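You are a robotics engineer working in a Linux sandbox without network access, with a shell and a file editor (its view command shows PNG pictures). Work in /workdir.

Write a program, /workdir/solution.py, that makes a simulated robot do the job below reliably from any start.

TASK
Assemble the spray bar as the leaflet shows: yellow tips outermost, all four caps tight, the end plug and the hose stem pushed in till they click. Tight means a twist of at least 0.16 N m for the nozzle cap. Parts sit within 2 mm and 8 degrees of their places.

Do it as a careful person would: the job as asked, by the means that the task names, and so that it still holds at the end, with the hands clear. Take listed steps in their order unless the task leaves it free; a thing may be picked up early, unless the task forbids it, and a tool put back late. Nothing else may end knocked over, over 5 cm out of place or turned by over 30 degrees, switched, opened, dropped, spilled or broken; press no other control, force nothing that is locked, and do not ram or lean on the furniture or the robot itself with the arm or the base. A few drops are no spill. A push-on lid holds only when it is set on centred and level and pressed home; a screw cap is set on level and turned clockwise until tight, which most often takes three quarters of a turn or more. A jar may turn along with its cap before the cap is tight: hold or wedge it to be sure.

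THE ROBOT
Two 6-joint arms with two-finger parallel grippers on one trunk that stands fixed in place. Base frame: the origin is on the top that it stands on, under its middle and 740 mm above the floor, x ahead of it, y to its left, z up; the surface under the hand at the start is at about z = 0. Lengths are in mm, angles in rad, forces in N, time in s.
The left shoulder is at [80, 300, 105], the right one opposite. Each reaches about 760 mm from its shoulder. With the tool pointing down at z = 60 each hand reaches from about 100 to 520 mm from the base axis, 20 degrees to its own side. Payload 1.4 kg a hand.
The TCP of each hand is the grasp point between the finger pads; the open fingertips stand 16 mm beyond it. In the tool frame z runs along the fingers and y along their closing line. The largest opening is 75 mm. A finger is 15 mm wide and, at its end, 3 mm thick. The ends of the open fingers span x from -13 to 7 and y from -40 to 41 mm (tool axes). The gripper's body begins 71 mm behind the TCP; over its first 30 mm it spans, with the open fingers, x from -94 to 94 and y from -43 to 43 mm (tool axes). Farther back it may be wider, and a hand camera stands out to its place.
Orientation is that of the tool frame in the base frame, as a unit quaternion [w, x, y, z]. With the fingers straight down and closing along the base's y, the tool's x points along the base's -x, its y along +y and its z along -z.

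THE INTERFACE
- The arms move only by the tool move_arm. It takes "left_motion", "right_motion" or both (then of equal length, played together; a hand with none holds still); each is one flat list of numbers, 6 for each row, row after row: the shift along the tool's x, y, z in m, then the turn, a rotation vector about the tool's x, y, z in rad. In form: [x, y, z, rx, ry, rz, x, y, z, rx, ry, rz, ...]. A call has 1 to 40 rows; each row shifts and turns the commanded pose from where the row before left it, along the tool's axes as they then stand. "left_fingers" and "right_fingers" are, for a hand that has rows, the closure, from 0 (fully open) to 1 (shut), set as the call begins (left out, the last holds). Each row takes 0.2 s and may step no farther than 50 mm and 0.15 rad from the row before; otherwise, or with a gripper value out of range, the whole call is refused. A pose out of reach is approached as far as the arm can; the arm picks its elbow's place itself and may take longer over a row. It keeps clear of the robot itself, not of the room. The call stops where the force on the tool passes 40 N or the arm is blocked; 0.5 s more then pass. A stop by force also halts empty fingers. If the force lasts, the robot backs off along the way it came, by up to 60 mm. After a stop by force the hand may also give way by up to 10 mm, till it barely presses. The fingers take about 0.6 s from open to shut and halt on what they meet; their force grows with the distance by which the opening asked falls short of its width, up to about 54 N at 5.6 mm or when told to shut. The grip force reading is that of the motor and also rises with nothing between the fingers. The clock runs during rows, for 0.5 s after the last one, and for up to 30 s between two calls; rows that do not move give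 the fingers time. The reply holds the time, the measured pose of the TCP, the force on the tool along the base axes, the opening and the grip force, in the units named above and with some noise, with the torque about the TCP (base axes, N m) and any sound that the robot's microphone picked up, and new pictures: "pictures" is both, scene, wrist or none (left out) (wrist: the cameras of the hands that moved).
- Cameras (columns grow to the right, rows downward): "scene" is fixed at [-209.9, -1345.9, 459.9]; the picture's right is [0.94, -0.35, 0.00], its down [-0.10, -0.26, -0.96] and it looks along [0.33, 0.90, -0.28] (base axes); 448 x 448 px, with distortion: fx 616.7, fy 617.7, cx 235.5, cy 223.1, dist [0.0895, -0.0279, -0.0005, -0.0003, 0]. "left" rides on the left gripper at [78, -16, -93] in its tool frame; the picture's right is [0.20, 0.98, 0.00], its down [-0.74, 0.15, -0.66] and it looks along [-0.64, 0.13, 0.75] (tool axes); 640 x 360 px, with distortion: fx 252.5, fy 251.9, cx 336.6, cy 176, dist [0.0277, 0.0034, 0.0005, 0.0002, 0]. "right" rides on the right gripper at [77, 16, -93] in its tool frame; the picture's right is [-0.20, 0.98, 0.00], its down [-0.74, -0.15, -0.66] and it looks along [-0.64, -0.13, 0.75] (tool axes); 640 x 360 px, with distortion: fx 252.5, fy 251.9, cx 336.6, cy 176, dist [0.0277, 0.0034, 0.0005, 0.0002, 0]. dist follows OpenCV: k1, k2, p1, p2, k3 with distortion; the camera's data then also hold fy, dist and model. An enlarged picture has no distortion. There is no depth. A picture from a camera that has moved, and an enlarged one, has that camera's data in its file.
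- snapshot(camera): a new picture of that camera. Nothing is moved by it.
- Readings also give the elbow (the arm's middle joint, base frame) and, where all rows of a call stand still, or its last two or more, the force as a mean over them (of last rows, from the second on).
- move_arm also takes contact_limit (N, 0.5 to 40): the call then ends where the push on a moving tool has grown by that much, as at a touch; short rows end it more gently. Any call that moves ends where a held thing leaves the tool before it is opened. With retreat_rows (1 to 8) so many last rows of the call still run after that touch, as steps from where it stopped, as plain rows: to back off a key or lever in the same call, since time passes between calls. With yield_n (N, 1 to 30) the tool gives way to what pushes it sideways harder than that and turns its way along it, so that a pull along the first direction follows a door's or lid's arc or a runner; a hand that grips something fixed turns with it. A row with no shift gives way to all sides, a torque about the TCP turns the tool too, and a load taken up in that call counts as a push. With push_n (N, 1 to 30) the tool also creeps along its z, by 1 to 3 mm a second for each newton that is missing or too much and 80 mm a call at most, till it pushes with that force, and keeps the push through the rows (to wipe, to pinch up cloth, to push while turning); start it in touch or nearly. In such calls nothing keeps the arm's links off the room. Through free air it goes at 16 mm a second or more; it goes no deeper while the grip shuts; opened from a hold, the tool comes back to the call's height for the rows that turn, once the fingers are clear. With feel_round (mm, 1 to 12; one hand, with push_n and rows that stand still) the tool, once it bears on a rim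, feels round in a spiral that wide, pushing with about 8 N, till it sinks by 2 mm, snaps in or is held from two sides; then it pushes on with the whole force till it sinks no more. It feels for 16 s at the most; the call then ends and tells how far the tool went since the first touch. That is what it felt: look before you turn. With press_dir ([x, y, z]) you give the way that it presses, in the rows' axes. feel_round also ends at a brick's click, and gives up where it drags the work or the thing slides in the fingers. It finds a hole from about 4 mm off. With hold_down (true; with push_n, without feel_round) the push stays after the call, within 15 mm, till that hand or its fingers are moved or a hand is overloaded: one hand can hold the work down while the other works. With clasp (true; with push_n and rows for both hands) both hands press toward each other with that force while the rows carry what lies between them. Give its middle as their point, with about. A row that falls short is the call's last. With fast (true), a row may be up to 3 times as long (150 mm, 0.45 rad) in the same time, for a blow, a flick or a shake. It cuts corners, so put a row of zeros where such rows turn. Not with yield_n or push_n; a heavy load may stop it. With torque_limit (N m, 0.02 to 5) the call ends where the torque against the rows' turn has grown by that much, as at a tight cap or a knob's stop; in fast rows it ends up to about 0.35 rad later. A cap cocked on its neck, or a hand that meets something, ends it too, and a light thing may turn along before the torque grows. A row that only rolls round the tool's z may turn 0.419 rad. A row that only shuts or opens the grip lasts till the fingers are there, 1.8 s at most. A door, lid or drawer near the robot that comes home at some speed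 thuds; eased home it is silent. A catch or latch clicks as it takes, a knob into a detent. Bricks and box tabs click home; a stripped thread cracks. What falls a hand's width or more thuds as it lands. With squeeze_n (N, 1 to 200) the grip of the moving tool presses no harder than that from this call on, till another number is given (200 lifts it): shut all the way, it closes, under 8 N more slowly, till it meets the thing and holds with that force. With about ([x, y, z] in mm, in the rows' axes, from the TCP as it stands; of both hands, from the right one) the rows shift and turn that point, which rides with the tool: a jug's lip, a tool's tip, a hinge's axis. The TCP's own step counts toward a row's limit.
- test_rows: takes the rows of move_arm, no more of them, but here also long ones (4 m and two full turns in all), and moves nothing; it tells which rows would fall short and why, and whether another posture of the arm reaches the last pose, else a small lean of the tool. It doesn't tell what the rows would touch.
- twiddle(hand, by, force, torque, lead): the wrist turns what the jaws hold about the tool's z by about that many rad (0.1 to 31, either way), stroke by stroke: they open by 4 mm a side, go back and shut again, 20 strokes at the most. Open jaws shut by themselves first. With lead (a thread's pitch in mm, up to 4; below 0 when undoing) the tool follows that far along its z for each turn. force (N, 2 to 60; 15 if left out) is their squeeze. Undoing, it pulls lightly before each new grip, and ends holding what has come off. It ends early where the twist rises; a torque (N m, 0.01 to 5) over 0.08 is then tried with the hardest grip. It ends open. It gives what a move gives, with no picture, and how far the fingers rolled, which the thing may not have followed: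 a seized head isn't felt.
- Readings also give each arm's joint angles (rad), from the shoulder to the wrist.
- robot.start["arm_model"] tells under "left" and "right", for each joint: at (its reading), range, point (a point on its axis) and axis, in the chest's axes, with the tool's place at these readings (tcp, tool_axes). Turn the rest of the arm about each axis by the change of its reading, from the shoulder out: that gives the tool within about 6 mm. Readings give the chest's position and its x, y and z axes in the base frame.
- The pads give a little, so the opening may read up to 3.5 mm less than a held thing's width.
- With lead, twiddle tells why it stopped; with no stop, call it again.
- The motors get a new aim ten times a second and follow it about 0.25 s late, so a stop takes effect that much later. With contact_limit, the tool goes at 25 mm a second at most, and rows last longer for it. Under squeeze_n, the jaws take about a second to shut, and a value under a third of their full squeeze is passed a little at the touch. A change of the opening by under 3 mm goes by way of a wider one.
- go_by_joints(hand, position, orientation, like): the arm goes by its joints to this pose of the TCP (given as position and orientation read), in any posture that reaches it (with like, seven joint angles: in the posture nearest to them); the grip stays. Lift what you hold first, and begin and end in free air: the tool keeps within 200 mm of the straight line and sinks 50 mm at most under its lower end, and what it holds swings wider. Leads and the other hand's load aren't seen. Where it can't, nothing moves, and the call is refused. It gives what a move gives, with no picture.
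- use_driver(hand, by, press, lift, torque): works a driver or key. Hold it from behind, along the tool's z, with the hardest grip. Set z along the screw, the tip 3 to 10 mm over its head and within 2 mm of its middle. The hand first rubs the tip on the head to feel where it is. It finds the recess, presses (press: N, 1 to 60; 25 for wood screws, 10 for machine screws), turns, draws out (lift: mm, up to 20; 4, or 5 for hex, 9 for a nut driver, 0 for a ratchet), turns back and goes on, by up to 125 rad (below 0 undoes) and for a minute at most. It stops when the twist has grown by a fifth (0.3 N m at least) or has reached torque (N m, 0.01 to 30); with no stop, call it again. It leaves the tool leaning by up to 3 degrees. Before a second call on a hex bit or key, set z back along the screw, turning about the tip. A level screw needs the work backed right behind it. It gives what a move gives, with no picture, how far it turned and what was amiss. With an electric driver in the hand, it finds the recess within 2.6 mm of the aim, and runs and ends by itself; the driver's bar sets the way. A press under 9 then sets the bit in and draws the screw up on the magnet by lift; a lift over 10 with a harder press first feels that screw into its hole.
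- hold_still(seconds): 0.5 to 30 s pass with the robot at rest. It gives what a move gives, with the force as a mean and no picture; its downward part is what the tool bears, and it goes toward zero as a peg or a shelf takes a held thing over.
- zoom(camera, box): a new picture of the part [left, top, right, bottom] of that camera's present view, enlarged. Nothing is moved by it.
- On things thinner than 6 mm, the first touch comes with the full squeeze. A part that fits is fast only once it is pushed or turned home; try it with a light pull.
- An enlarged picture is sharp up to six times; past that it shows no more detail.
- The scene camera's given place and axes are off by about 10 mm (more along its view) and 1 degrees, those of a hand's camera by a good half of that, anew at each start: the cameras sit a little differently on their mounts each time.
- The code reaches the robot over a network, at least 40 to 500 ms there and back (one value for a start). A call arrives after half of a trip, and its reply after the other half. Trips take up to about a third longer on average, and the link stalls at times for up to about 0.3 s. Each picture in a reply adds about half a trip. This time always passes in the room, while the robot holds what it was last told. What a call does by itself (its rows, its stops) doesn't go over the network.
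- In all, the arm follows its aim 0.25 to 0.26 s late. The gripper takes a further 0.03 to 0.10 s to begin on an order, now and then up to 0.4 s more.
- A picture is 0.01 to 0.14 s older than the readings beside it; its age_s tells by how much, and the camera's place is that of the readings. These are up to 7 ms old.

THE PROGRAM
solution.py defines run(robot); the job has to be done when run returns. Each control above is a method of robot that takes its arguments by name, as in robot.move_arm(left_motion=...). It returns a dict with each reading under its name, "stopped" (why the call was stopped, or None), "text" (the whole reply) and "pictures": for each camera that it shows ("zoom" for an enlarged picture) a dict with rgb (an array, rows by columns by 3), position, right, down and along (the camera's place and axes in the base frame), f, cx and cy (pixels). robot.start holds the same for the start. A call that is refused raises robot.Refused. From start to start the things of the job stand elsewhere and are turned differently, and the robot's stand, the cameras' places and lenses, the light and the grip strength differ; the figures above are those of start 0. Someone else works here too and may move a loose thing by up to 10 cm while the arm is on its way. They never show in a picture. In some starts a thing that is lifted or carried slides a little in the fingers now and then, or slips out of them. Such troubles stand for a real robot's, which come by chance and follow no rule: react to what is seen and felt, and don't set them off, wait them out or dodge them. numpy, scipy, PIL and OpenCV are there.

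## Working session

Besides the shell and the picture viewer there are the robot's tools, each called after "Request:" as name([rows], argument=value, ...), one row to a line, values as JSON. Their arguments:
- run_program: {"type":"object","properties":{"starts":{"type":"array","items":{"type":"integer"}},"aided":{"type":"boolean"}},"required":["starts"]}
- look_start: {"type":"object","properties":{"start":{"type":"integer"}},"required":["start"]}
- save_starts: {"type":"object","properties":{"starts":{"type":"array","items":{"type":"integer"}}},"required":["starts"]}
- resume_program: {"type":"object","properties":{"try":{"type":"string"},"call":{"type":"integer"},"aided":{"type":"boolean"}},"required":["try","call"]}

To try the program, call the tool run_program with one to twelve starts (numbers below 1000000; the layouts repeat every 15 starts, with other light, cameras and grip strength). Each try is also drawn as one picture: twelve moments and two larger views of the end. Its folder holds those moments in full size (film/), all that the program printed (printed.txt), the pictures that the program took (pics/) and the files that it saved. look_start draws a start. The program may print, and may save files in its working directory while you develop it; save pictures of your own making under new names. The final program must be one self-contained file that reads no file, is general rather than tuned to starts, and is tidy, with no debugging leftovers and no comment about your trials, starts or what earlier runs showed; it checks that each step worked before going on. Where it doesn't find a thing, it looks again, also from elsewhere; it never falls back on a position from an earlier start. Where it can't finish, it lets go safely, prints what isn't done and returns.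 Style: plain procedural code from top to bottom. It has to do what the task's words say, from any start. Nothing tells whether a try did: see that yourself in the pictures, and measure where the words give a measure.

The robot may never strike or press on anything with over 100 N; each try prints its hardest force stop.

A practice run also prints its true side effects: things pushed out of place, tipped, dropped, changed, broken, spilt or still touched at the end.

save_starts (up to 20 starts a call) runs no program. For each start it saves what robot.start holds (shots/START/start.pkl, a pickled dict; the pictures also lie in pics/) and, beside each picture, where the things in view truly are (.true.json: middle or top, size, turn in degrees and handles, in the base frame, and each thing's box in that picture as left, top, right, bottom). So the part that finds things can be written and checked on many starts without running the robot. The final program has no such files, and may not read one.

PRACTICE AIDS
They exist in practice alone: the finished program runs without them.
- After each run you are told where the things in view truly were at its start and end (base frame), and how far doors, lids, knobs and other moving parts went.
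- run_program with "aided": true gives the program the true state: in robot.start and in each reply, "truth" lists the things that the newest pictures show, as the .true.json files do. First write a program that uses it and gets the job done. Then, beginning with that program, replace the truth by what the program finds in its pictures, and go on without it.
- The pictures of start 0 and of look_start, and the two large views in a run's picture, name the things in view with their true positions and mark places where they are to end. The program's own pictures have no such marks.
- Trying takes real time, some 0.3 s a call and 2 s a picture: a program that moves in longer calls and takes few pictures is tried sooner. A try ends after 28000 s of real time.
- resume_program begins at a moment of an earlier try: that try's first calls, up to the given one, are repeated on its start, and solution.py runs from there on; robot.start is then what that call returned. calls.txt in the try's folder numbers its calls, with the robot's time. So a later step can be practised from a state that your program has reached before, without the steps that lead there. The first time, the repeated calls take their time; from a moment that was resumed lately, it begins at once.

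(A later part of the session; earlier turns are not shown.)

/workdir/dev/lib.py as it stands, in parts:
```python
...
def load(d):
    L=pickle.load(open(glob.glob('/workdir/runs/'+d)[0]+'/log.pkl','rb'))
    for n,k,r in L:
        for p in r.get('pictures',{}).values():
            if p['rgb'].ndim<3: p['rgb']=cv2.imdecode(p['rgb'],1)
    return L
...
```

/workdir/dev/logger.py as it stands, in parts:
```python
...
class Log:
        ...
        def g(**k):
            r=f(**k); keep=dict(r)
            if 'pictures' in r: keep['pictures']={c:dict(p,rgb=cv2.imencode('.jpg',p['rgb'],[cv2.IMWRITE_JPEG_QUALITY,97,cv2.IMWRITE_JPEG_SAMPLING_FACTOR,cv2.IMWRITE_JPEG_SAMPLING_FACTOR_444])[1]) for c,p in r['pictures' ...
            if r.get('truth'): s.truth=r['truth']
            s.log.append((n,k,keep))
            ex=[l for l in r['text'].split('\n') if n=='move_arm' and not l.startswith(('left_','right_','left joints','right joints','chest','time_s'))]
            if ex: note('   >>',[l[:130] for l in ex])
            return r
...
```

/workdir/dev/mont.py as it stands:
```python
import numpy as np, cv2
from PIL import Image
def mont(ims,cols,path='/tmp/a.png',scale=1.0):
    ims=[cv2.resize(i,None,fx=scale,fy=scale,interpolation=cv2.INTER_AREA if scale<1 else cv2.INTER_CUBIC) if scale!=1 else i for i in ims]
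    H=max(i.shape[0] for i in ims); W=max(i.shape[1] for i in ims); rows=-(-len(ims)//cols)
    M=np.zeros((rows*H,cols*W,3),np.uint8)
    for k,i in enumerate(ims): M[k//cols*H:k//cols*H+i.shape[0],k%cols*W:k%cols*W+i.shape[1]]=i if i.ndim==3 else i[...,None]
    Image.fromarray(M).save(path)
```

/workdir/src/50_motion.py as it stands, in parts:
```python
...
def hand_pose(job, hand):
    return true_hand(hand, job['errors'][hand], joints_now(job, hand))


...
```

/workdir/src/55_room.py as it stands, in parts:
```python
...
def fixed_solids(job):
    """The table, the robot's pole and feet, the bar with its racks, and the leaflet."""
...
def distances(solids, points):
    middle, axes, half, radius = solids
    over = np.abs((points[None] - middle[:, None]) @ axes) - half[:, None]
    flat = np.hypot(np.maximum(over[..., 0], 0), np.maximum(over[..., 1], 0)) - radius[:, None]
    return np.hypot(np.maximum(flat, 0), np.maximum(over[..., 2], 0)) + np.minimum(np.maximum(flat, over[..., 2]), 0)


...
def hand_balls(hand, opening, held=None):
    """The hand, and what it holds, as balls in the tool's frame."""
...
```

View /tmp/m.png

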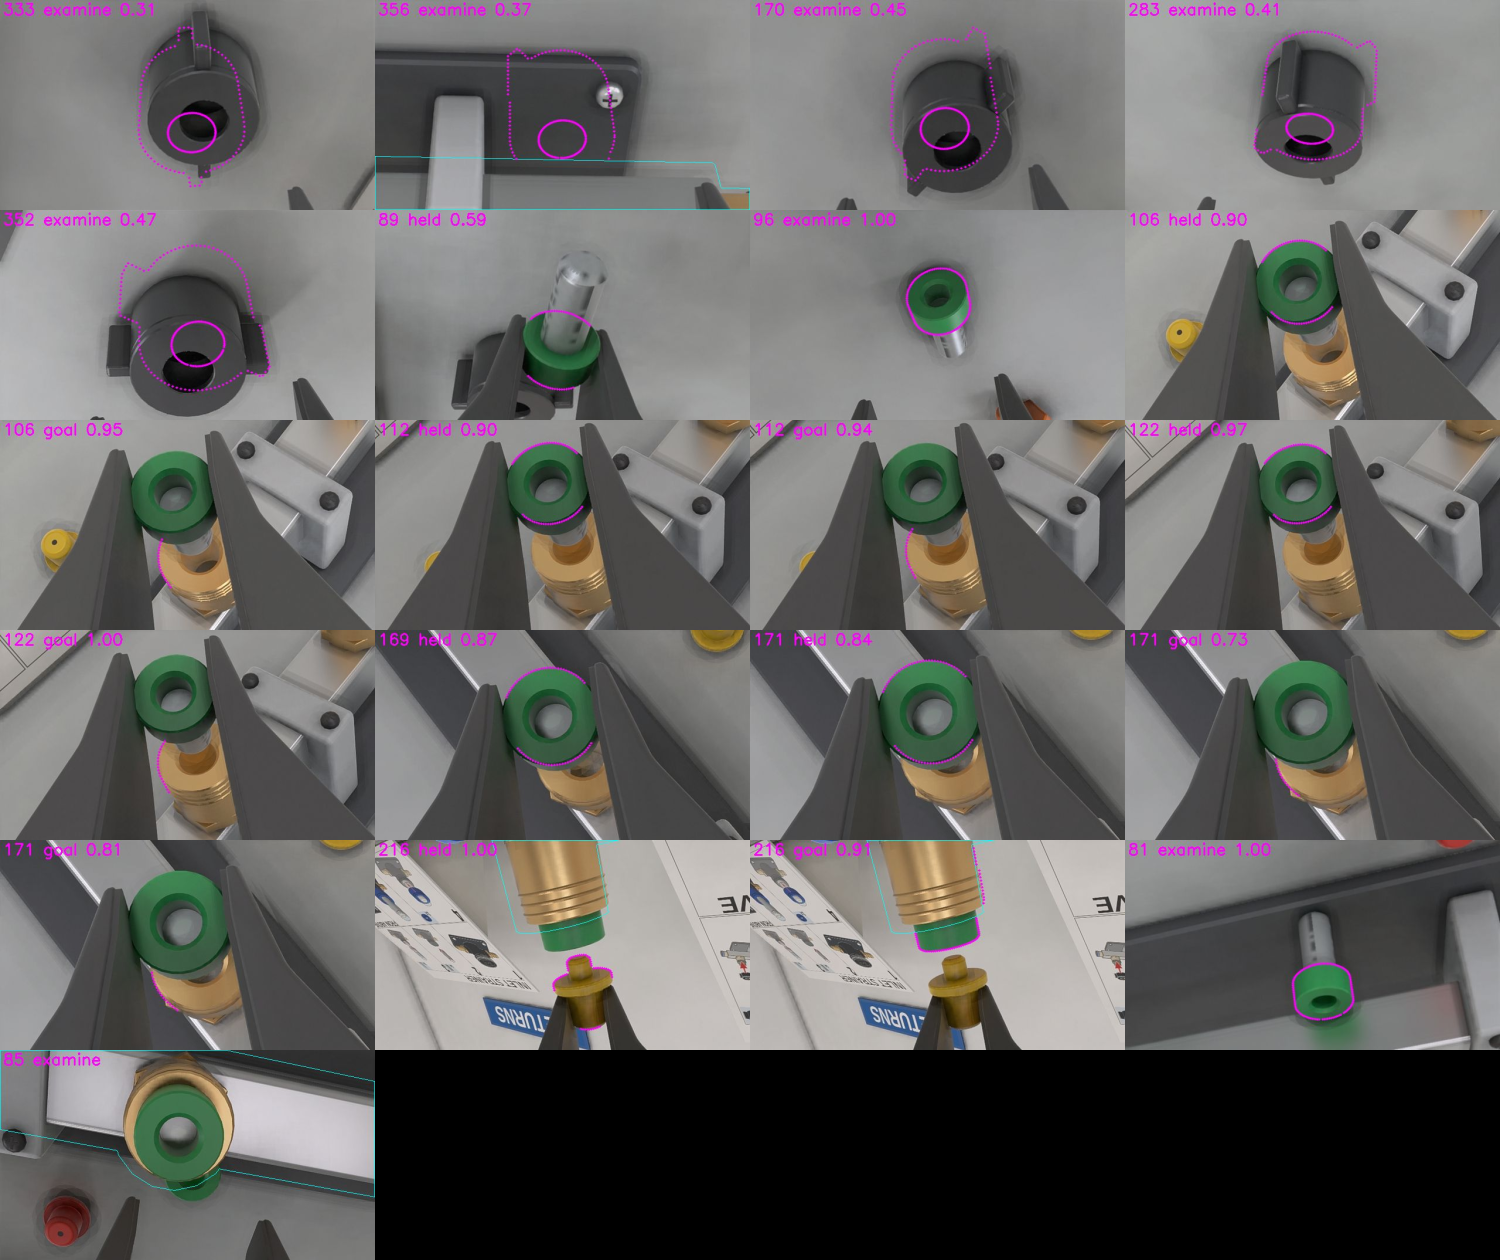

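```bash
cd /workdir; cat > dev/moved.py <<'E'
import sys,pickle,glob,numpy as np
d=glob.glob('/workdir/runs/'+sys.argv[1])[0]; L=pickle.load(open(d+'/log.pkl','rb')); last=None
for i,(n,k,r) in enumerate(L):
    for t in r.get('truth',[]):
        if sys.argv[2] in t['name']:
            if last is not None and np.abs(np.array(t['centre'])-last[1]).max()>0.4: print(last[0],'->',i,last[1],t['centre'])
            last=(i,np.array(t['centre']))
E
python dev/moved.py 016_start1 leaflet; grep "PLAN" runs/016_start1/notes.txt | sed 's/array//g;s/  */ /g' | cut -c1-130 | awk '{print}' | sed -n '1,40p'
```

```text
262 -> 263 [ 582. -248.  133.] [583.0, -248.0, 133.0]
264 -> 265 [ 583. -248.  133.] [585.0, -247.0, 133.0]
266 -> 267 [ 585. -247.  133.] [586.0, -247.0, 133.0]
20 PLAN green [72.3 43.8 0. ] [0. 0. 1.] (7.6, 'right', 6.02, -0.2, 3, ([ 339.1, -139.3, 54. ])) 1.9
24 PLAN green [71.9 44.6 -0.6] [0. 0. 1.] (10.0, 'right', 6.02, -0.2, 3, ([ 339.1, -139.3, 54. ])) 2.0
47 PLAN green [136.1 27.7 0. ] [0. 0. 1.] (3.6, 'right', 1.31, 0.15, 3, ([ 339.1, -139.3, 54. ])) 5.3
67 PLAN green [ 87.7 -27.9 11.4] [1. 0. 0.] False 0.0
69 PLAN green [119.7 -44.9 3.8] [-0.7 0.7 0.2] (5.4, 'right', 3.14, -1.71, None, ([182.8, 52.6, 5.1])) 14.3
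84 PLAN green [183.5 53.7 3.3] [-0.9 0.5 0.2] (4.7, 'right', 0.0, -1.06, 2, ([ 339.5, -217.3, 54. ])) 0.9
86 PLAN green [183.7 53.1 4.2] [-0.9 0.5 0.2] (4.9, 'right', 3.14, -1.06, 2, ([ 339.5, -217.3, 54. ])) 0.6
103 PLAN green [146.7 -95.4 0. ] [0. 0. 1.] (3.5, 'right', 2.62, 0.15, 1, ([ 339.9, -295.3, 54. ])) 5.1
121 PLAN green [ 166.4 -217.3 0. ] [0. 0. 1.] (3.4, 'right', 0.0, 0.15, 0, ([ 340.3, -373.3, 54. ])) 2.6
137 PLAN yellow [ 197.5 -634.7 0. ] [0. 0. 1.] (2.6, 'right', 0.0, 0.15, 0, ([ 340.3, -373.3, 78. ])) 2.4
153 PLAN yellow [ 148.3 -375.6 0. ] [0. 0. 1.] (3.0, 'right', 4.71, 0.0, 3, ([ 339.1, -139.3, 78. ])) 1.5
172 PLAN red [ 434.4 -454.3 0. ] [0. 0. 1.] (2.0, 'right', 1.05, 0.15, 1, ([ 339.9, -295.3, 78. ])) 1.5
190 PLAN red [ 118.5 -428.6 0. ] [0. 0. 1.] (2.5, 'right', 4.45, 0.15, 2, ([ 339.5, -217.3, 78. ])) 1.7
207 PLAN black [ 395.7 -504.3 0. ] [0. 0. 1.] (1.5, 'right', 4.45, 0.15, 0, ([ 340.3, -373.3, 73.5])) 1.2
210 PLAN black [ 396.3 -505.8 -0.3] [0. 0. 1.] (1.5, 'right', 0.0, 0.15, 0, ([ 340.3, -373.3, 73.5])) 0.3
254 PLAN black [ 431.7 -374.3 0. ] [0. 0. 1.] (1.6, 'right', 0.79, 0.15, 1, ([ 339.9, -295.3, 73.5])) 0.9
256 PLAN black [ 434. -373.1 -1.9] [0. 0. 1.] (2.8, 'right', 0.0, 0.0, 1, ([ 339.9, -295.3, 73.5])) 0.6
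299 PLAN black [ 417.7 -144.3 0. ] [0. 0. 1.] (1.4, 'right', 5.76, 0.15, 3, ([ 339.1, -139.3, 73.5])) 0.7
301 PLAN black [ 419.2 -141.1 -2.8] [0. 0. 1.] (2.1, 'right', 0.52, 0.15, 3, ([ 339.1, -139.3, 73.5])) 0.9
345 PLAN black [ 321.7 -364.3 0. ] [0. 0. 1.] None 1.9
368 PLAN black [ 257.7 -108.3 0. ] [0. 0. 1.] (3.1, 'right', 0.0, 0.3, 2, ([ 339.5, -217.3, 73.5])) 1.9
370 PLAN black [ 264.9 -106.2 -3.1] [0. 0. 1.] (3.9, 'right', 0.52, 0.3, 2, ([ 339.5, -217.3, 73.5])) 1.3
415 PLAN orange [315.8 -14.4 9. ] [1. 0. 0.] False 0.0
417 PLAN orange [334.1 -33.9 7.2] [-0.1 1. -0. ] (2.0, 'left', 3.14, -1.22, 'orange', ([ 338.9, -102.9, 40. ])) 0.2
438 PLAN blue [ 283.8 -575. 6.9] [1. 0. 0.] False 0.0
441 PLAN blue [ 310.2 -548.2 11.3] [-0.1 -1. 0. ] (3.5, 'right', 0.0, 1.71, 'blue', ([ 340.5, -409.7, 40. ])) 0.5
```

```bash
cd /workdir; cat > /tmp/t.py <<'E'
exec(open('/workdir/dev/lib.py').read())
d=glob.glob('/workdir/runs/016_start1')[0]; L=pickle.load(open(d+'/log.pkl','rb')); job=pickle.load(open(d+'/job.pkl','rb'))
print(job['leaflet'],job['bar'][0]); S=[np.array(c) for c in zip(*fixed_solids(job)[-1:])]
for i in range(255,272):
    n,k,r=L[i]
    if n!='move_arm': continue
    job['reply']=r; p,A=hand_pose(job,'right'); B=hand_balls('right',r['right_width']); g=distances(S,B[:,:3]@A.T+p)[0]-B[:,3]
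    print(i,r['time_s'],p,A[:,0],A[:,2],'gap',round(g.min(),1),B[g.argmin()],r['right_force'],r['left_position'],[t['centre'] for t in r.get('truth',[]) if 'leaf' in t['name']], len(k.get('right_motion',[]))//6)
print([t for t in L[0][2]['truth'] if 'leaf' in t['name']])
E
python /tmp/t.py; ls runs/016_start1/film | head -20
```

```text
(array([ 487.32, -245.75,    0.  ]), array([[ 0.82, -0.03,  0.56],
       [ 0.03,  1.  ,  0.02],
       [-0.56,  0.  ,  0.83]])) [ 339.71 -256.28    0.  ]
255 699.5 [ 430.84 -377.07   69.35] [-0.7  -0.7  -0.15] [ 0.11  0.11 -0.99] gap 51.7 [-76. -42. -80.  24.] [-0.4, -0.8, 0.2] [213.2, 428.1, 215.0] [[582.0, -248.0, 133.0]] 18
257 705.2 [ 434.53 -373.54   62.35] [-0.98  0.17  0.  ] [-0.   -0.01 -1.  ] gap 30.6 [-76.  42. -80.  24.] [0.8, -0.6, 0.3] [213.1, 428.1, 215.0] [[582.0, -248.0, 133.0]] 17
259 708.5 [ 433.3  -373.29   40.28] [-0.98  0.19  0.01] [-0.01 -0.   -1.  ] gap 17.8 [-76.  42. -80.  24.] [-0.5, -0.1, 0.9] [213.2, 428.1, 215.0] [[582.0, -248.0, 133.0]] 9
261 711.6 [ 434.42 -374.08   41.16] [-0.98  0.2   0.01] [-0.01 -0.   -1.  ] gap 17.4 [-76.  42. -80.  24.] [-0.3, 0.8, 0.2] [213.1, 428.1, 215.0] [[582.0, -248.0, 133.0]] 9
263 714.8 [ 433.97 -374.14   26.8 ] [-0.98  0.2   0.01] [-0.01 -0.   -1.  ] gap 9.2 [-76.  42. -80.  24.] [-0.1, 0.1, 2.4] [213.2, 428.1, 215.0] [[583.0, -248.0, 133.0]] 10
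265 717.1 [ 434.94 -374.16   23.37] [-0.98  0.2   0.01] [-0.01 -0.   -1.  ] gap 6.9 [-76.  42. -80.  24.] [-1.1, 0.8, 3.2] [213.1, 428.1, 215.0] [[585.0, -247.0, 133.0]] 5
267 719.5 [ 434.45 -374.07   19.62] [-0.98  0.21  0.02] [-0.02 -0.   -1.  ] gap 4.4 [-76.  42. -80.  24.] [-1.7, 0.1, 1.3] [213.2, 428.1, 215.0] [[586.0, -247.0, 133.0]] 3
268 722.4 [ 434.14 -373.84   54.61] [-0.98  0.21  0.03] [-0.03 -0.   -1.  ] gap 22.7 [-76.  42. -80.  24.] [-0.8, 0.3, -1.0] [213.1, 428.1, 215.0] [[586.0, -247.0, 133.0]] 11
269 729.3 [ 339.35 -294.29  139.96] [ 0.25 -0.97 -0.  ] [ 0.  0. -1.] gap 174.5 [  5.4  -17.35  16.     0.  ] [0.8, 0.4, -0.5] [213.1, 428.1, 215.0] [[586.0, -247.0, 133.0]] 28
271 732.5 [ 340.83 -295.04  130.15] [ 0.26 -0.97 -0.  ] [ 0.01  0.01 -1.  ] gap 167.7 [  5.4  -17.35  16.     0.  ] [-1.1, -0.1, 2.1] [213.2, 428.1, 215.0] [[586.0, -247.0, 133.0]] 9
[{'name': 'spray bar leaflet', 'centre': [582.0, -248.0, 133.0], 'size': [420.0, 193.0, 265.0], 'yaw': -88.0, 'tilt': 0, 'foot_top_z': [0.0, 265.0]}]
00_0s.png
01_42s.png
02_69s.png
03_130s.png
04_203s.png
05_275s.png
06_407s.png
07_508s.png
08_700s.png
09_975s.png
10_1091s.png
11_1268s.png
```

```bash
cd /workdir; ls; wc -l src/*.py; ls dev runs; cat dev/build.sh dev/full.py dev/logger.py
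```

```text
dev
pics
runs
shots
solution.py
src
start0
  122 src/10_geometry.py
   76 src/20_shapes.py
  149 src/30_pictures.py
   40 src/35_spots.py
   55 src/40_calibration.py
  136 src/45_map.py
   91 src/50_motion.py
  151 src/55_room.py
   56 src/60_survey.py
  155 src/62_find.py
  131 src/65_identify.py
  192 src/70_plan.py
  182 src/75_handle.py
  256 src/80_fitting.py
  132 src/90_main.py
 1924 total
dev:
an1.py
an2.py
base.py
build.sh
d.py
e1.py
e2.py
e3.py
full.py
lib.py
logger.py
m.py
mont.py
moved.py
resume.py
truthpose.py
vis0.py

runs:
002_start7
003_start7
004_start7
005_start7
006_start0
007_start0
007_start1
007_start2
007_start3
007_start4
007_start5
007_start6
007_start7
008_start10
008_start11
008_start12
008_start13
008_start14
008_start8
008_start9
009_start7
010_start10
010_start7
011_start10
011_start4
011_start6
011_start7
012_start10
013_start0
013_start10
013_start4
013_start7
014_start4
015_start10
015_start4
016_start1
016_start12
016_start13
016_start5
016_start7
016_start8
#!/bin/bash
# usage: build.sh [experiment.py]
cd /workdir; cat src/*.py > solution.py
if [ -n "$1" ]; then cat dev/logger.py "$1" >> solution.py; fi
python -c "compile(open('/workdir/solution.py').read(),'s','exec')" && wc -l solution.py


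import pickle, traceback, time
np.set_printoptions(precision=1, suppress=True, linewidth=250, legacy='1.25')
class Log:
    def __init__(s,robot): s.r=robot; s.log=[('start',{},robot.start)]; s.start=robot.start; s.Refused=robot.Refused; s.truth=robot.start.get('truth',[])
    def __getattr__(s,n):
        f=getattr(s.r,n)
        def g(**k):
            r=f(**k); keep=dict(r)
            if 'pictures' in r: keep['pictures']={c:dict(p,rgb=cv2.imencode('.jpg',p['rgb'],[cv2.IMWRITE_JPEG_QUALITY,97,cv2.IMWRITE_JPEG_SAMPLING_FACTOR,cv2.IMWRITE_JPEG_SAMPLING_FACTOR_444])[1]) for c,p in r['pictures'].items()}
            if r.get('truth'): s.truth=r['truth']
            s.log.append((n,k,keep))
            ex=[l for l in r['text'].split('\n') if n=='move_arm' and not l.startswith(('left_','right_','left joints','right joints','chest','time_s'))]
            if ex: note('   >>',[l[:130] for l in ex])
            return r
        return g
def slim(job): return {k:v for k,v in job.items() if k not in ('robot','reply','views')}
def truth_near(job,p):
    T=[t for t in job['robot'].truth if norm(np.array(t['centre'])-p)<35]
    return [(t['name'][-6:],[round(c) for c in t['centre']],t['tilt']) for t in T]
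def main(job): assemble(job); report(job)
def run(robot):
    robot=Log(robot); JOB[0]=dict(robot=robot); job=new_job(robot); JOB[0]=job
    try: main(job)
    except Exception: print(traceback.format_exc()[-1200:])
    finally:
        pickle.dump(robot.log,open('log.pkl','wb')); pickle.dump(slim(job),open('job.pkl','wb')); pickle.dump(FITS,open('fits.pkl','wb'))
SHOWN=[0]; JOB=[None]; FITS=[]
def note(*a): open('notes.txt','a').write('%d '%(len(JOB[0]['robot'].log)-1)+' '.join(str(x) for x in a)+'\n')
def show(view,name,fits,hiding=()):
    im=np.ascontiguousarray(np.clip(view['rgb']**0.8*255,0,255).astype(np.uint8)); t=''
    if 'hidden' in view: cv2.drawContours(im,cv2.findContours(view['hidden'],cv2.RETR_LIST,cv2.CHAIN_APPROX_SIMPLE)[0],-1,(0,255,255),1)
    for layers,fit in fits or []:
        t+=' %.2f'%fit['match']
        for k,(sh,col,lo,hi) in enumerate(layers):
            p,_=outline(view,sh,fit['position'],fit['axes'],list(hiding)+[q for l in layers[k+1:] for q in placed(l[0],fit['position'],fit['axes'])]); p=p[(p[:,2]>=lo)&(p[:,2]<=hi)]
            for u in project(view,p@fit['axes'].T+fit['position']): cv2.circle(im,tuple(np.round(u*8).astype(int).tolist()),12,(255,0,255),-1,cv2.LINE_AA,3)
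    n=len(JOB[0]['robot'].log)-1
    FITS.append(dict(i=n,name=name,colours=[l[1] for l in fits[0][0]] if fits else None,fit=fits[0][1] if fits else None,hiding=[np.float32(h) for h in hiding],place=view['place'],axes=view['axes'],
                     hidden=cv2.imencode('.png',view['hidden'])[1] if 'hidden' in view else None))
    cv2.putText(im,'%d %s%s'%(n,name,t),(5,25),0,0.9,(255,0,255),2); SHOWN[0]+=1
    cv2.imwrite('dbg_%03d_%03d_%s.jpg'%(SHOWN[0],n,name),im[...,::-1],[cv2.IMWRITE_JPEG_QUALITY,80])
```

```bash
cd /workdir; cat src/0*.py src/10_*.py src/20_*.py src/30_*.py
```

```text
import itertools

import cv2
import numpy as np
from scipy import ndimage
from scipy.spatial.transform import Rotation

# ---------------------------------------------------------------- geometry
# Lengths are in mm, angles in rad. A pose is a pair (position, 3 x 3 matrix of axes).

SIDE = {'left': 1, 'right': -1}
UP = np.array([0., 0., 1.])
DOWN = np.diag([-1., 1., -1.])
HALF = np.pi / 2
JOINT_LOW = np.array([-2.583, -1.536, 0.035, -1.536, 0.035, -2.059])
JOINT_HIGH = np.array([2.583, 2.059, 3.054, 1.536, 3.107, 2.059])
UPPER_ARM, FOREARM, WRIST, HAND = 264.07, np.array([-60., 0., 245.]), 74., np.array([44., 0., 166.3])


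def turn(vector):
    return cv2.Rodrigues(np.array(vector, float))[0]


def turn_vector(matrix):
    return Rotation.from_matrix(matrix).as_rotvec()


def rot_x(a):
    c, s = np.cos(a), np.sin(a)
    return np.array([[1, 0, 0], [0, c, -s], [0, s, c]])


def rot_y(a):
    c, s = np.cos(a), np.sin(a)
    return np.array([[c, 0, s], [0, 1, 0], [-s, 0, c]])


def rot_z(a):
    c, s = np.cos(a), np.sin(a)
    return np.array([[c, -s, 0], [s, c, 0], [0, 0, 1]])


def norm(v):
    return float(np.linalg.norm(v))


def unit(v):
    return np.array(v, float) / norm(v)


def wrap(a, period=2 * np.pi):
    return (a + period / 2) % period - period / 2


def angle_between(a, b):
    return float(np.arccos(np.clip(unit(a) @ unit(b), -1, 1)))


def relative(frame, pose):
    """A pose in the axes of a frame."""
    return (pose[0] - frame[0]) @ frame[1], frame[1].T @ pose[1]


def holding_at(in_hand, position, axes):
    """The pose of the tool that puts what rides on it at this pose."""
    tool = axes @ in_hand[1].T
    return position - tool @ in_hand[0], tool


def tool_axes(yaw, lean=0.):
    """Fingers down, the camera looking toward yaw; lean swings the fingertips that way."""
    return rot_z(yaw) @ rot_y(-lean) @ DOWN


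def arm_foot(hand):
    return np.array([60., 300. * SIDE[hand], 105.])


def arm_chain(hand, q):
    """Shoulder, elbow, the two wrist joints, the TCP and the tool's axes at the joint angles q."""
    swing, pitch = rot_z(q[0]), q[1] + q[2] + q[3]
    shoulder = arm_foot(hand) + swing @ [20., 0., 0.]
    elbow = shoulder + swing @ rot_y(q[1]) @ [0., 0., UPPER_ARM]
    wrist = elbow + swing @ rot_y(q[1] + q[2]) @ FOREARM
    neck = wrist + swing @ rot_y(pitch) @ [0., 0., WRIST]
    axes = swing @ rot_y(pitch) @ rot_x(q[4] - HALF) @ rot_z(q[5])
    return shoulder, elbow, wrist, neck, neck + axes @ HAND, axes


def forward(hand, q):
    return arm_chain(hand, q)[4:]


def inverse(hand, position, axes, margin=0.):
    """Joint angles of a pose, or None if it is out of reach or within margin of a joint's end."""
    neck = position - axes @ HAND - arm_foot(hand)
    swing = np.arctan2(neck[1], neck[0])
    m = rot_z(-swing) @ axes
    pitch = np.arctan2(m[0, 2], m[2, 2]) % (2 * np.pi)
    out = np.hypot(neck[0], neck[1]) - 20 - WRIST * np.sin(pitch)
    high = neck[2] - WRIST * np.cos(pitch)
    fore = norm(FOREARM)
    k = (out * out + high * high - UPPER_ARM ** 2 - fore ** 2) / (2 * UPPER_ARM * fore)
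    if abs(k) > 1:
        return None
    bend = np.arccos(k)
    q1 = np.arctan2(out, high) - np.arctan2(fore * np.sin(bend), UPPER_ARM + fore * k)
    q2 = bend + np.arctan2(-FOREARM[0], FOREARM[2])
    q = np.array([swing, q1, q2, pitch - q1 - q2, HALF - np.arcsin(np.clip(m[1, 2], -1, 1)),
                  np.arctan2(m[1, 0], m[1, 1])])
    return q if np.all(q > JOINT_LOW + margin) and np.all(q < JOINT_HIGH - margin) else None


def mirrored(q):
    return np.array([-q[0], q[1], q[2], q[3], np.pi - q[4], -q[5]])


def read_pose(reply, hand):
    w, x, y, z = reply[hand + '_orientation']
    return np.array(reply[hand + '_position'], float), Rotation.from_quat([x, y, z, w]).as_matrix()




# ---------------------------------------------------------------- shapes
# A shape is a list of convex pieces, each a cloud of points; z runs along the part's axis.

def round_piece(*rings, sides=40, phase=0.):
    a = phase + np.arange(sides) * 2 * np.pi / sides
    return np.vstack([np.c_[r * np.cos(a), r * np.sin(a), np.full(sides, float(z))] for r, z in rings])


def box_piece(x, y, z):
    return np.array([[a, b, c] for a in x for b in y for c in z], float)


FINGER = ((16., 5.4, -6.25, 2.8), (-12.9, 7., -28.2, 6.7), (-58., 8., -51., 24.5))  # z, front, back, thickness


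def finger_shape(opening):
    cuts = [np.array([(front, 0, z), (back, 0, z), (front, thick, z), (back, 2.8, z)]) + [0, opening / 2, 0]
            for z, front, back, thick in FINGER]
    return [np.vstack(cuts[k:k + 2]) * [1, side, 1] for k in (0, 1) for side in (-1, 1)]


def hexagon(low, high):
    return round_piece((10.9, low), (11.45, low + 0.5), (11.45, high - 0.5), (10.9, high), sides=6, phase=HALF)


# Each part's origin is the middle of the end that goes in first.
FILTER_BODY = round_piece((4.3, 0), (5.15, 0.9), (5.15, 22))
FILTER_RING = round_piece((8.45, 22), (8.75, 22.3), (8.75, 29.45), (8.2, 30))
SHAPE = {
    'filter': [FILTER_BODY, FILTER_RING],
    'tip': [round_piece((2.6, 0), (3.45, 0.85), (3.45, 6)), round_piece((8.4, 5.9), (8.75, 6.25), (8.75, 8.5), (8.4, 8.85)),
            round_piece((5.97, 8.85), (5.97, 19.1), (4.07, 21))],
    'cap': [round_piece((14.7, 0), (14.8, 0.3), (14.85, 21.9)), box_piece((14, 20.8), (-1.85, 1.85), (2.4, 20.9)),
            box_piece((-20.8, -14), (-1.85, 1.85), (2.4, 20.9))],
    'plug': [round_piece((3.9, 0), (5, 1.1), (5, 13)), hexagon(13, 33)],
    'stem': [round_piece((4.75, 0), (5.92, 1.2), (5.92, 13)), hexagon(13, 33), round_piece((5.1, 33), (5.6, 46), (4.6, 51))]}
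SOCKET = [round_piece((10.9, 0), (11.42, -0.5), (11.78, -1.8), (11.78, -9.5)), round_piece((11.3, -9.5), (11.3, -24))]
PORT = [round_piece((11.22, 0), (11.22, -5))]
PORT_PIPE = [round_piece((10.2, -5), (10.2, -16))]
CAP_HOLE = [round_piece((6.7, 22), (6.7, 21.9))]
KIND = {'green': 'filter', 'red': 'tip', 'yellow': 'tip', 'black': 'cap', 'orange': 'plug', 'blue': 'stem'}
LENGTH = {'filter': 30., 'tip': 21., 'cap': 22., 'plug': 33., 'stem': 51.}
LYING_TILT = {'filter': 1.41, 'tip': 1.82, 'cap': HALF, 'plug': HALF, 'stem': HALF}

# The bar's frame: the origin on the table under its middle, y toward the orange end.
SOCKET_PLACES = np.array([[0., y, 76.] for y in (-117, -39, 39, 117)])
PORT_PLACES = {'blue': np.array([0., -165.5, 40.]), 'orange': np.array([0., 165.5, 40.])}


def layers_of(colour):
    """The outlines that a part of that colour is known by."""
    if colour == 'green':
        return [([FILTER_RING], 'green', 0, 30)]
    if colour == 'black':
        return [(SHAPE['cap'], 'black', 0, 22), (CAP_HOLE, 'any', 0, 22)]
    return [(SHAPE[KIND[colour]], colour, 0, 51)]


def placed(shape, position, axes):
    return [piece @ axes.T + position for piece in shape]


def middle_of(part):
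    return part['position'] + part['axes'][:, 2] * LENGTH[part['kind']] / 2


def is_upright(part):
    return part['axes'][2, 2] > 0.95


def lowest_point(kind, axes):
    return (np.vstack(SHAPE[kind]) @ axes[2]).min()


# ---------------------------------------------------------------- pictures

def white_of(rgb):
    """The colour of the grey table top, which fills most of a wrist picture."""
    pixels = rgb.reshape(-1, 3)[::11].astype(np.float32)
    bright = pixels.mean(1)
    grey = (bright > np.percentile(bright, 45)) & (np.ptp(pixels, axis=1) < 0.25 * bright)
    return np.median(pixels[grey if grey.sum() > 100 else slice(None)], 0)


def project(view, points):
    d = (np.asarray(points, float) - view['place']) @ view['axes']
    x = d[..., :2] / np.maximum(d[..., 2:], 1.)
    r2 = np.minimum((x * x).sum(-1, keepdims=True), 6.)
    k = view['dist']
    tangential = 2 * x * (x @ [k[3], k[2]])[..., None] + r2 * [k[3], k[2]]
    return (x * (1 + k[0] * r2 + k[1] * r2 * r2) + tangential) * view['f'] + view['centre']


def sight(view, pixel):
    """The direction, in the camera's axes and with z = 1, that a pixel looks in."""
    k = np.array([[view['f'][0], 0, view['centre'][0]], [0, view['f'][1], view['centre'][1]], [0, 0, 1]])
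    return np.r_[cv2.undistortPoints(np.array(pixel, float).reshape(1, 1, 2), k, view['dist']).ravel(), 1.]


def on_level(view, pixel, z):
    ray = view['axes'] @ sight(view, pixel)
    return view['place'] + ray * (z - view['place'][2]) / min(ray[2], -1e-3)


def sample(image, pixels):
    return ndimage.map_coordinates(image, [pixels[..., 1], pixels[..., 0]], order=1, mode='nearest')


def in_picture(view, pixels, border=2):
    rows, columns = view['rgb'].shape[:2]
    return np.all((pixels > border) & (pixels < [columns - 1 - border, rows - 1 - border]), -1)


TINT = {'green': (-.5, 1, -.5), 'red': (1, -.5, -.5), 'yellow': (.5, .5, -1), 'brass': (1, 0, -1),
        'orange': (1, -1.5, .5), 'blue': (-1, 0, 1)}


def tint(view, colour):
    """An image that is high where that colour is and flat over greys; for black, high where it is dark and dull."""
    if colour not in view['cache']:
        rgb = cv2.GaussianBlur(view['rgb'], (0, 0), 0.7)
        view['cache'][colour] = rgb @ np.float32(TINT[colour]) if colour in TINT else rgb.min(2) - 2 * rgb.max(2)
    return view['cache'][colour]


def inside_hull(hull, pixels, margin):
    edge = np.roll(hull, -1, 0) - hull
    normal = np.c_[edge[:, 1], -edge[:, 0]] / np.maximum(np.linalg.norm(edge, axis=1, keepdims=True), 1e-9)
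    return (pixels @ normal.T - (hull * normal).sum(1)).max(1) < margin


def hull_of(view, points):
    pixels = project(view, points)
    order = cv2.convexHull(pixels.astype(np.float32), returnPoints=False).ravel()
    return order, pixels[order]


def outline(view, shape, position, axes, hiding=(), spacing=None):
    """Points along the silhouette of a shape (in its own frame) and their outward normals in the picture."""
    hulls = [hull_of(view, piece @ axes.T + position) for piece in shape]
    covers = [hull_of(view, piece)[1] for piece in hiding]
    spacing = spacing or max(1.5, np.ptp(np.vstack([h for _, h in hulls]), axis=0).max() / 35)
    points, normals = [], []
    for i, (piece, (order, hull)) in enumerate(zip(shape, hulls)):
        edge = np.roll(hull, -1, 0) - hull
        length = np.maximum(np.linalg.norm(edge, axis=1), 1e-9)
        ends = np.cumsum(length)
        along = np.arange(spacing / 2, ends[-1], spacing)
        k = np.searchsorted(ends, along)
        share = ((along - ends[k] + length[k]) / length[k])[:, None]
        point = piece[order][k] * (1 - share) + np.roll(piece[order], -1, 0)[k] * share
        pixel = hull[k] + edge[k] * share
        keep = in_picture(view, pixel)
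        if 'hidden' in view:
            keep &= sample(view['hidden'], pixel) == 0
        for j, (_, other) in enumerate(hulls):
            if j != i:
                keep &= ~inside_hull(other, pixel, 0.5 * spacing)
        for cover in covers:
            keep &= ~inside_hull(cover, pixel, view['f'][0] / 130)
        points.append(point[keep])
        normals.append((np.c_[edge[:, 1], -edge[:, 0]] / length[:, None])[k][keep])
    return np.vstack(points), np.vstack(normals)


def find_edges(view, colour, pixels, normals, reach):
    """Along each normal, the offset of the steepest fall of a colour (for 'any': of any change), and its size."""
    step = max(0.5, reach / 20)
    offsets = np.arange(-reach - step, reach + 1.5 * step, step)
    profile = sample(tint(view, colour), pixels[:, None] + normals[:, None] * offsets[:, None])
    fall = ndimage.gaussian_filter1d(profile, max(0.6, 0.6 / step), axis=1, order=1, mode='nearest') / -step
    if colour == 'any':
        fall = np.abs(fall)
    weighted = fall * np.exp(-0.5 * (offsets / reach) ** 2)
    k = weighted[:, 1:-1].argmax(1) + 1
    rows = np.arange(len(k))
    a, b, c = fall[rows, k - 1], fall[rows, k], fall[rows, k + 1]
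    fine = np.clip(0.5 * (a - c) / np.minimum(a - 2 * b + c, -1e-9), -0.5, 0.5)
    return offsets[k] + fine * step, b


def fit_shape(view, layers, position, axes, shift_sd, turn_sd, reach=3., hiding=()):
    """Move a pose until its outlines lie on the picture's edges.

    layers holds (shape, colour, lowest z, highest z of the outline to use), the hindmost first. shift_sd (base
    axes) and turn_sd (the part's axes) tell how far the pose may stray. Returns the pose, the share of the
    outline that lies on an edge (match) and the length of that share in mm (seen)."""
    start, start_axes = position, axes
    position, axes = np.array(position, float), np.array(axes, float)
    scale = view['f'][0] / max((position - view['place']) @ view['axes'][:, 2], 30.)
    weight = 1 / np.r_[np.broadcast_to(shift_sd, 3), np.broadcast_to(turn_sd, 3)] ** 2
    noise = max(0.25, 0.08 * scale)
    for shrink in (1., 0.7, 0.45, 0.3, 0.2, 0.15):
        span = max(reach * shrink * scale, 0.7 * scale, 2.)
        points, normals, offsets, falls = [], [], [], []
        for k, (shape, colour, low, high) in enumerate(layers):
            in_front = [piece for layer in layers[k + 1:] for piece in placed(layer[0], position, axes)]
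            point, normal = outline(view, shape, position, axes, [*hiding, *in_front])
            within = (point[:, 2] >= low) & (point[:, 2] <= high)
            point, normal = point[within], normal[within]
            if len(point):
                offset, fall = find_edges(view, colour, project(view, point @ axes.T + position), normal, span)
                points.append(point), normals.append(normal), offsets.append(offset)
                falls.append(np.clip(fall / np.clip(np.percentile(fall, 70), 0.004, 0.03) * 3, 0, 1) ** 2 * (fall > 0.002))
        if sum(map(len, points)) < 8:
            return dict(position=start, axes=start_axes, match=0., seen=0.)
        points, normals, offsets, falls = map(np.concatenate, (points, normals, offsets, falls))
        pixels = project(view, points @ axes.T + position)
        moved = [points @ axes.T + position + 0.01 * e for e in np.eye(3)]
        moved += [points @ (axes @ turn(1e-3 * e)).T + position for e in np.eye(3)]
        slope = np.stack([((project(view, m) - pixels) * normals).sum(1) for m in moved], 1) / ([0.01] * 3 + [1e-3] * 3)
        strayed = np.r_[position - start, turn_vector(start_axes.T @ axes)]
        change, tolerance = np.zeros(6), max(span / 3, 2.5 * noise)
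        for _ in range(4):
            miss = offsets - slope @ change
            trust = falls / (1 + (miss / tolerance) ** 2) ** 2 / noise ** 2 * min(1., 30 / len(miss))
            info = slope.T @ (slope * trust[:, None])
            change = np.linalg.solve(info + np.diag(weight), slope.T @ (trust * offsets) - weight * strayed)
            tolerance = max(0.6 * tolerance, 2.5 * noise)
        position, axes = position + change[:3], axes @ turn(change[3:])
    good = (np.abs(offsets - slope @ change) < max(0.8, 0.3 * scale)) & (falls > 0.3)
    steps = np.linalg.norm(np.diff(pixels, axis=0), axis=1)
    return dict(position=position, axes=axes, match=float(good.mean()), seen=good.sum() * np.median(steps) / scale)cat: 'src/0*.py': No such file or directory
```

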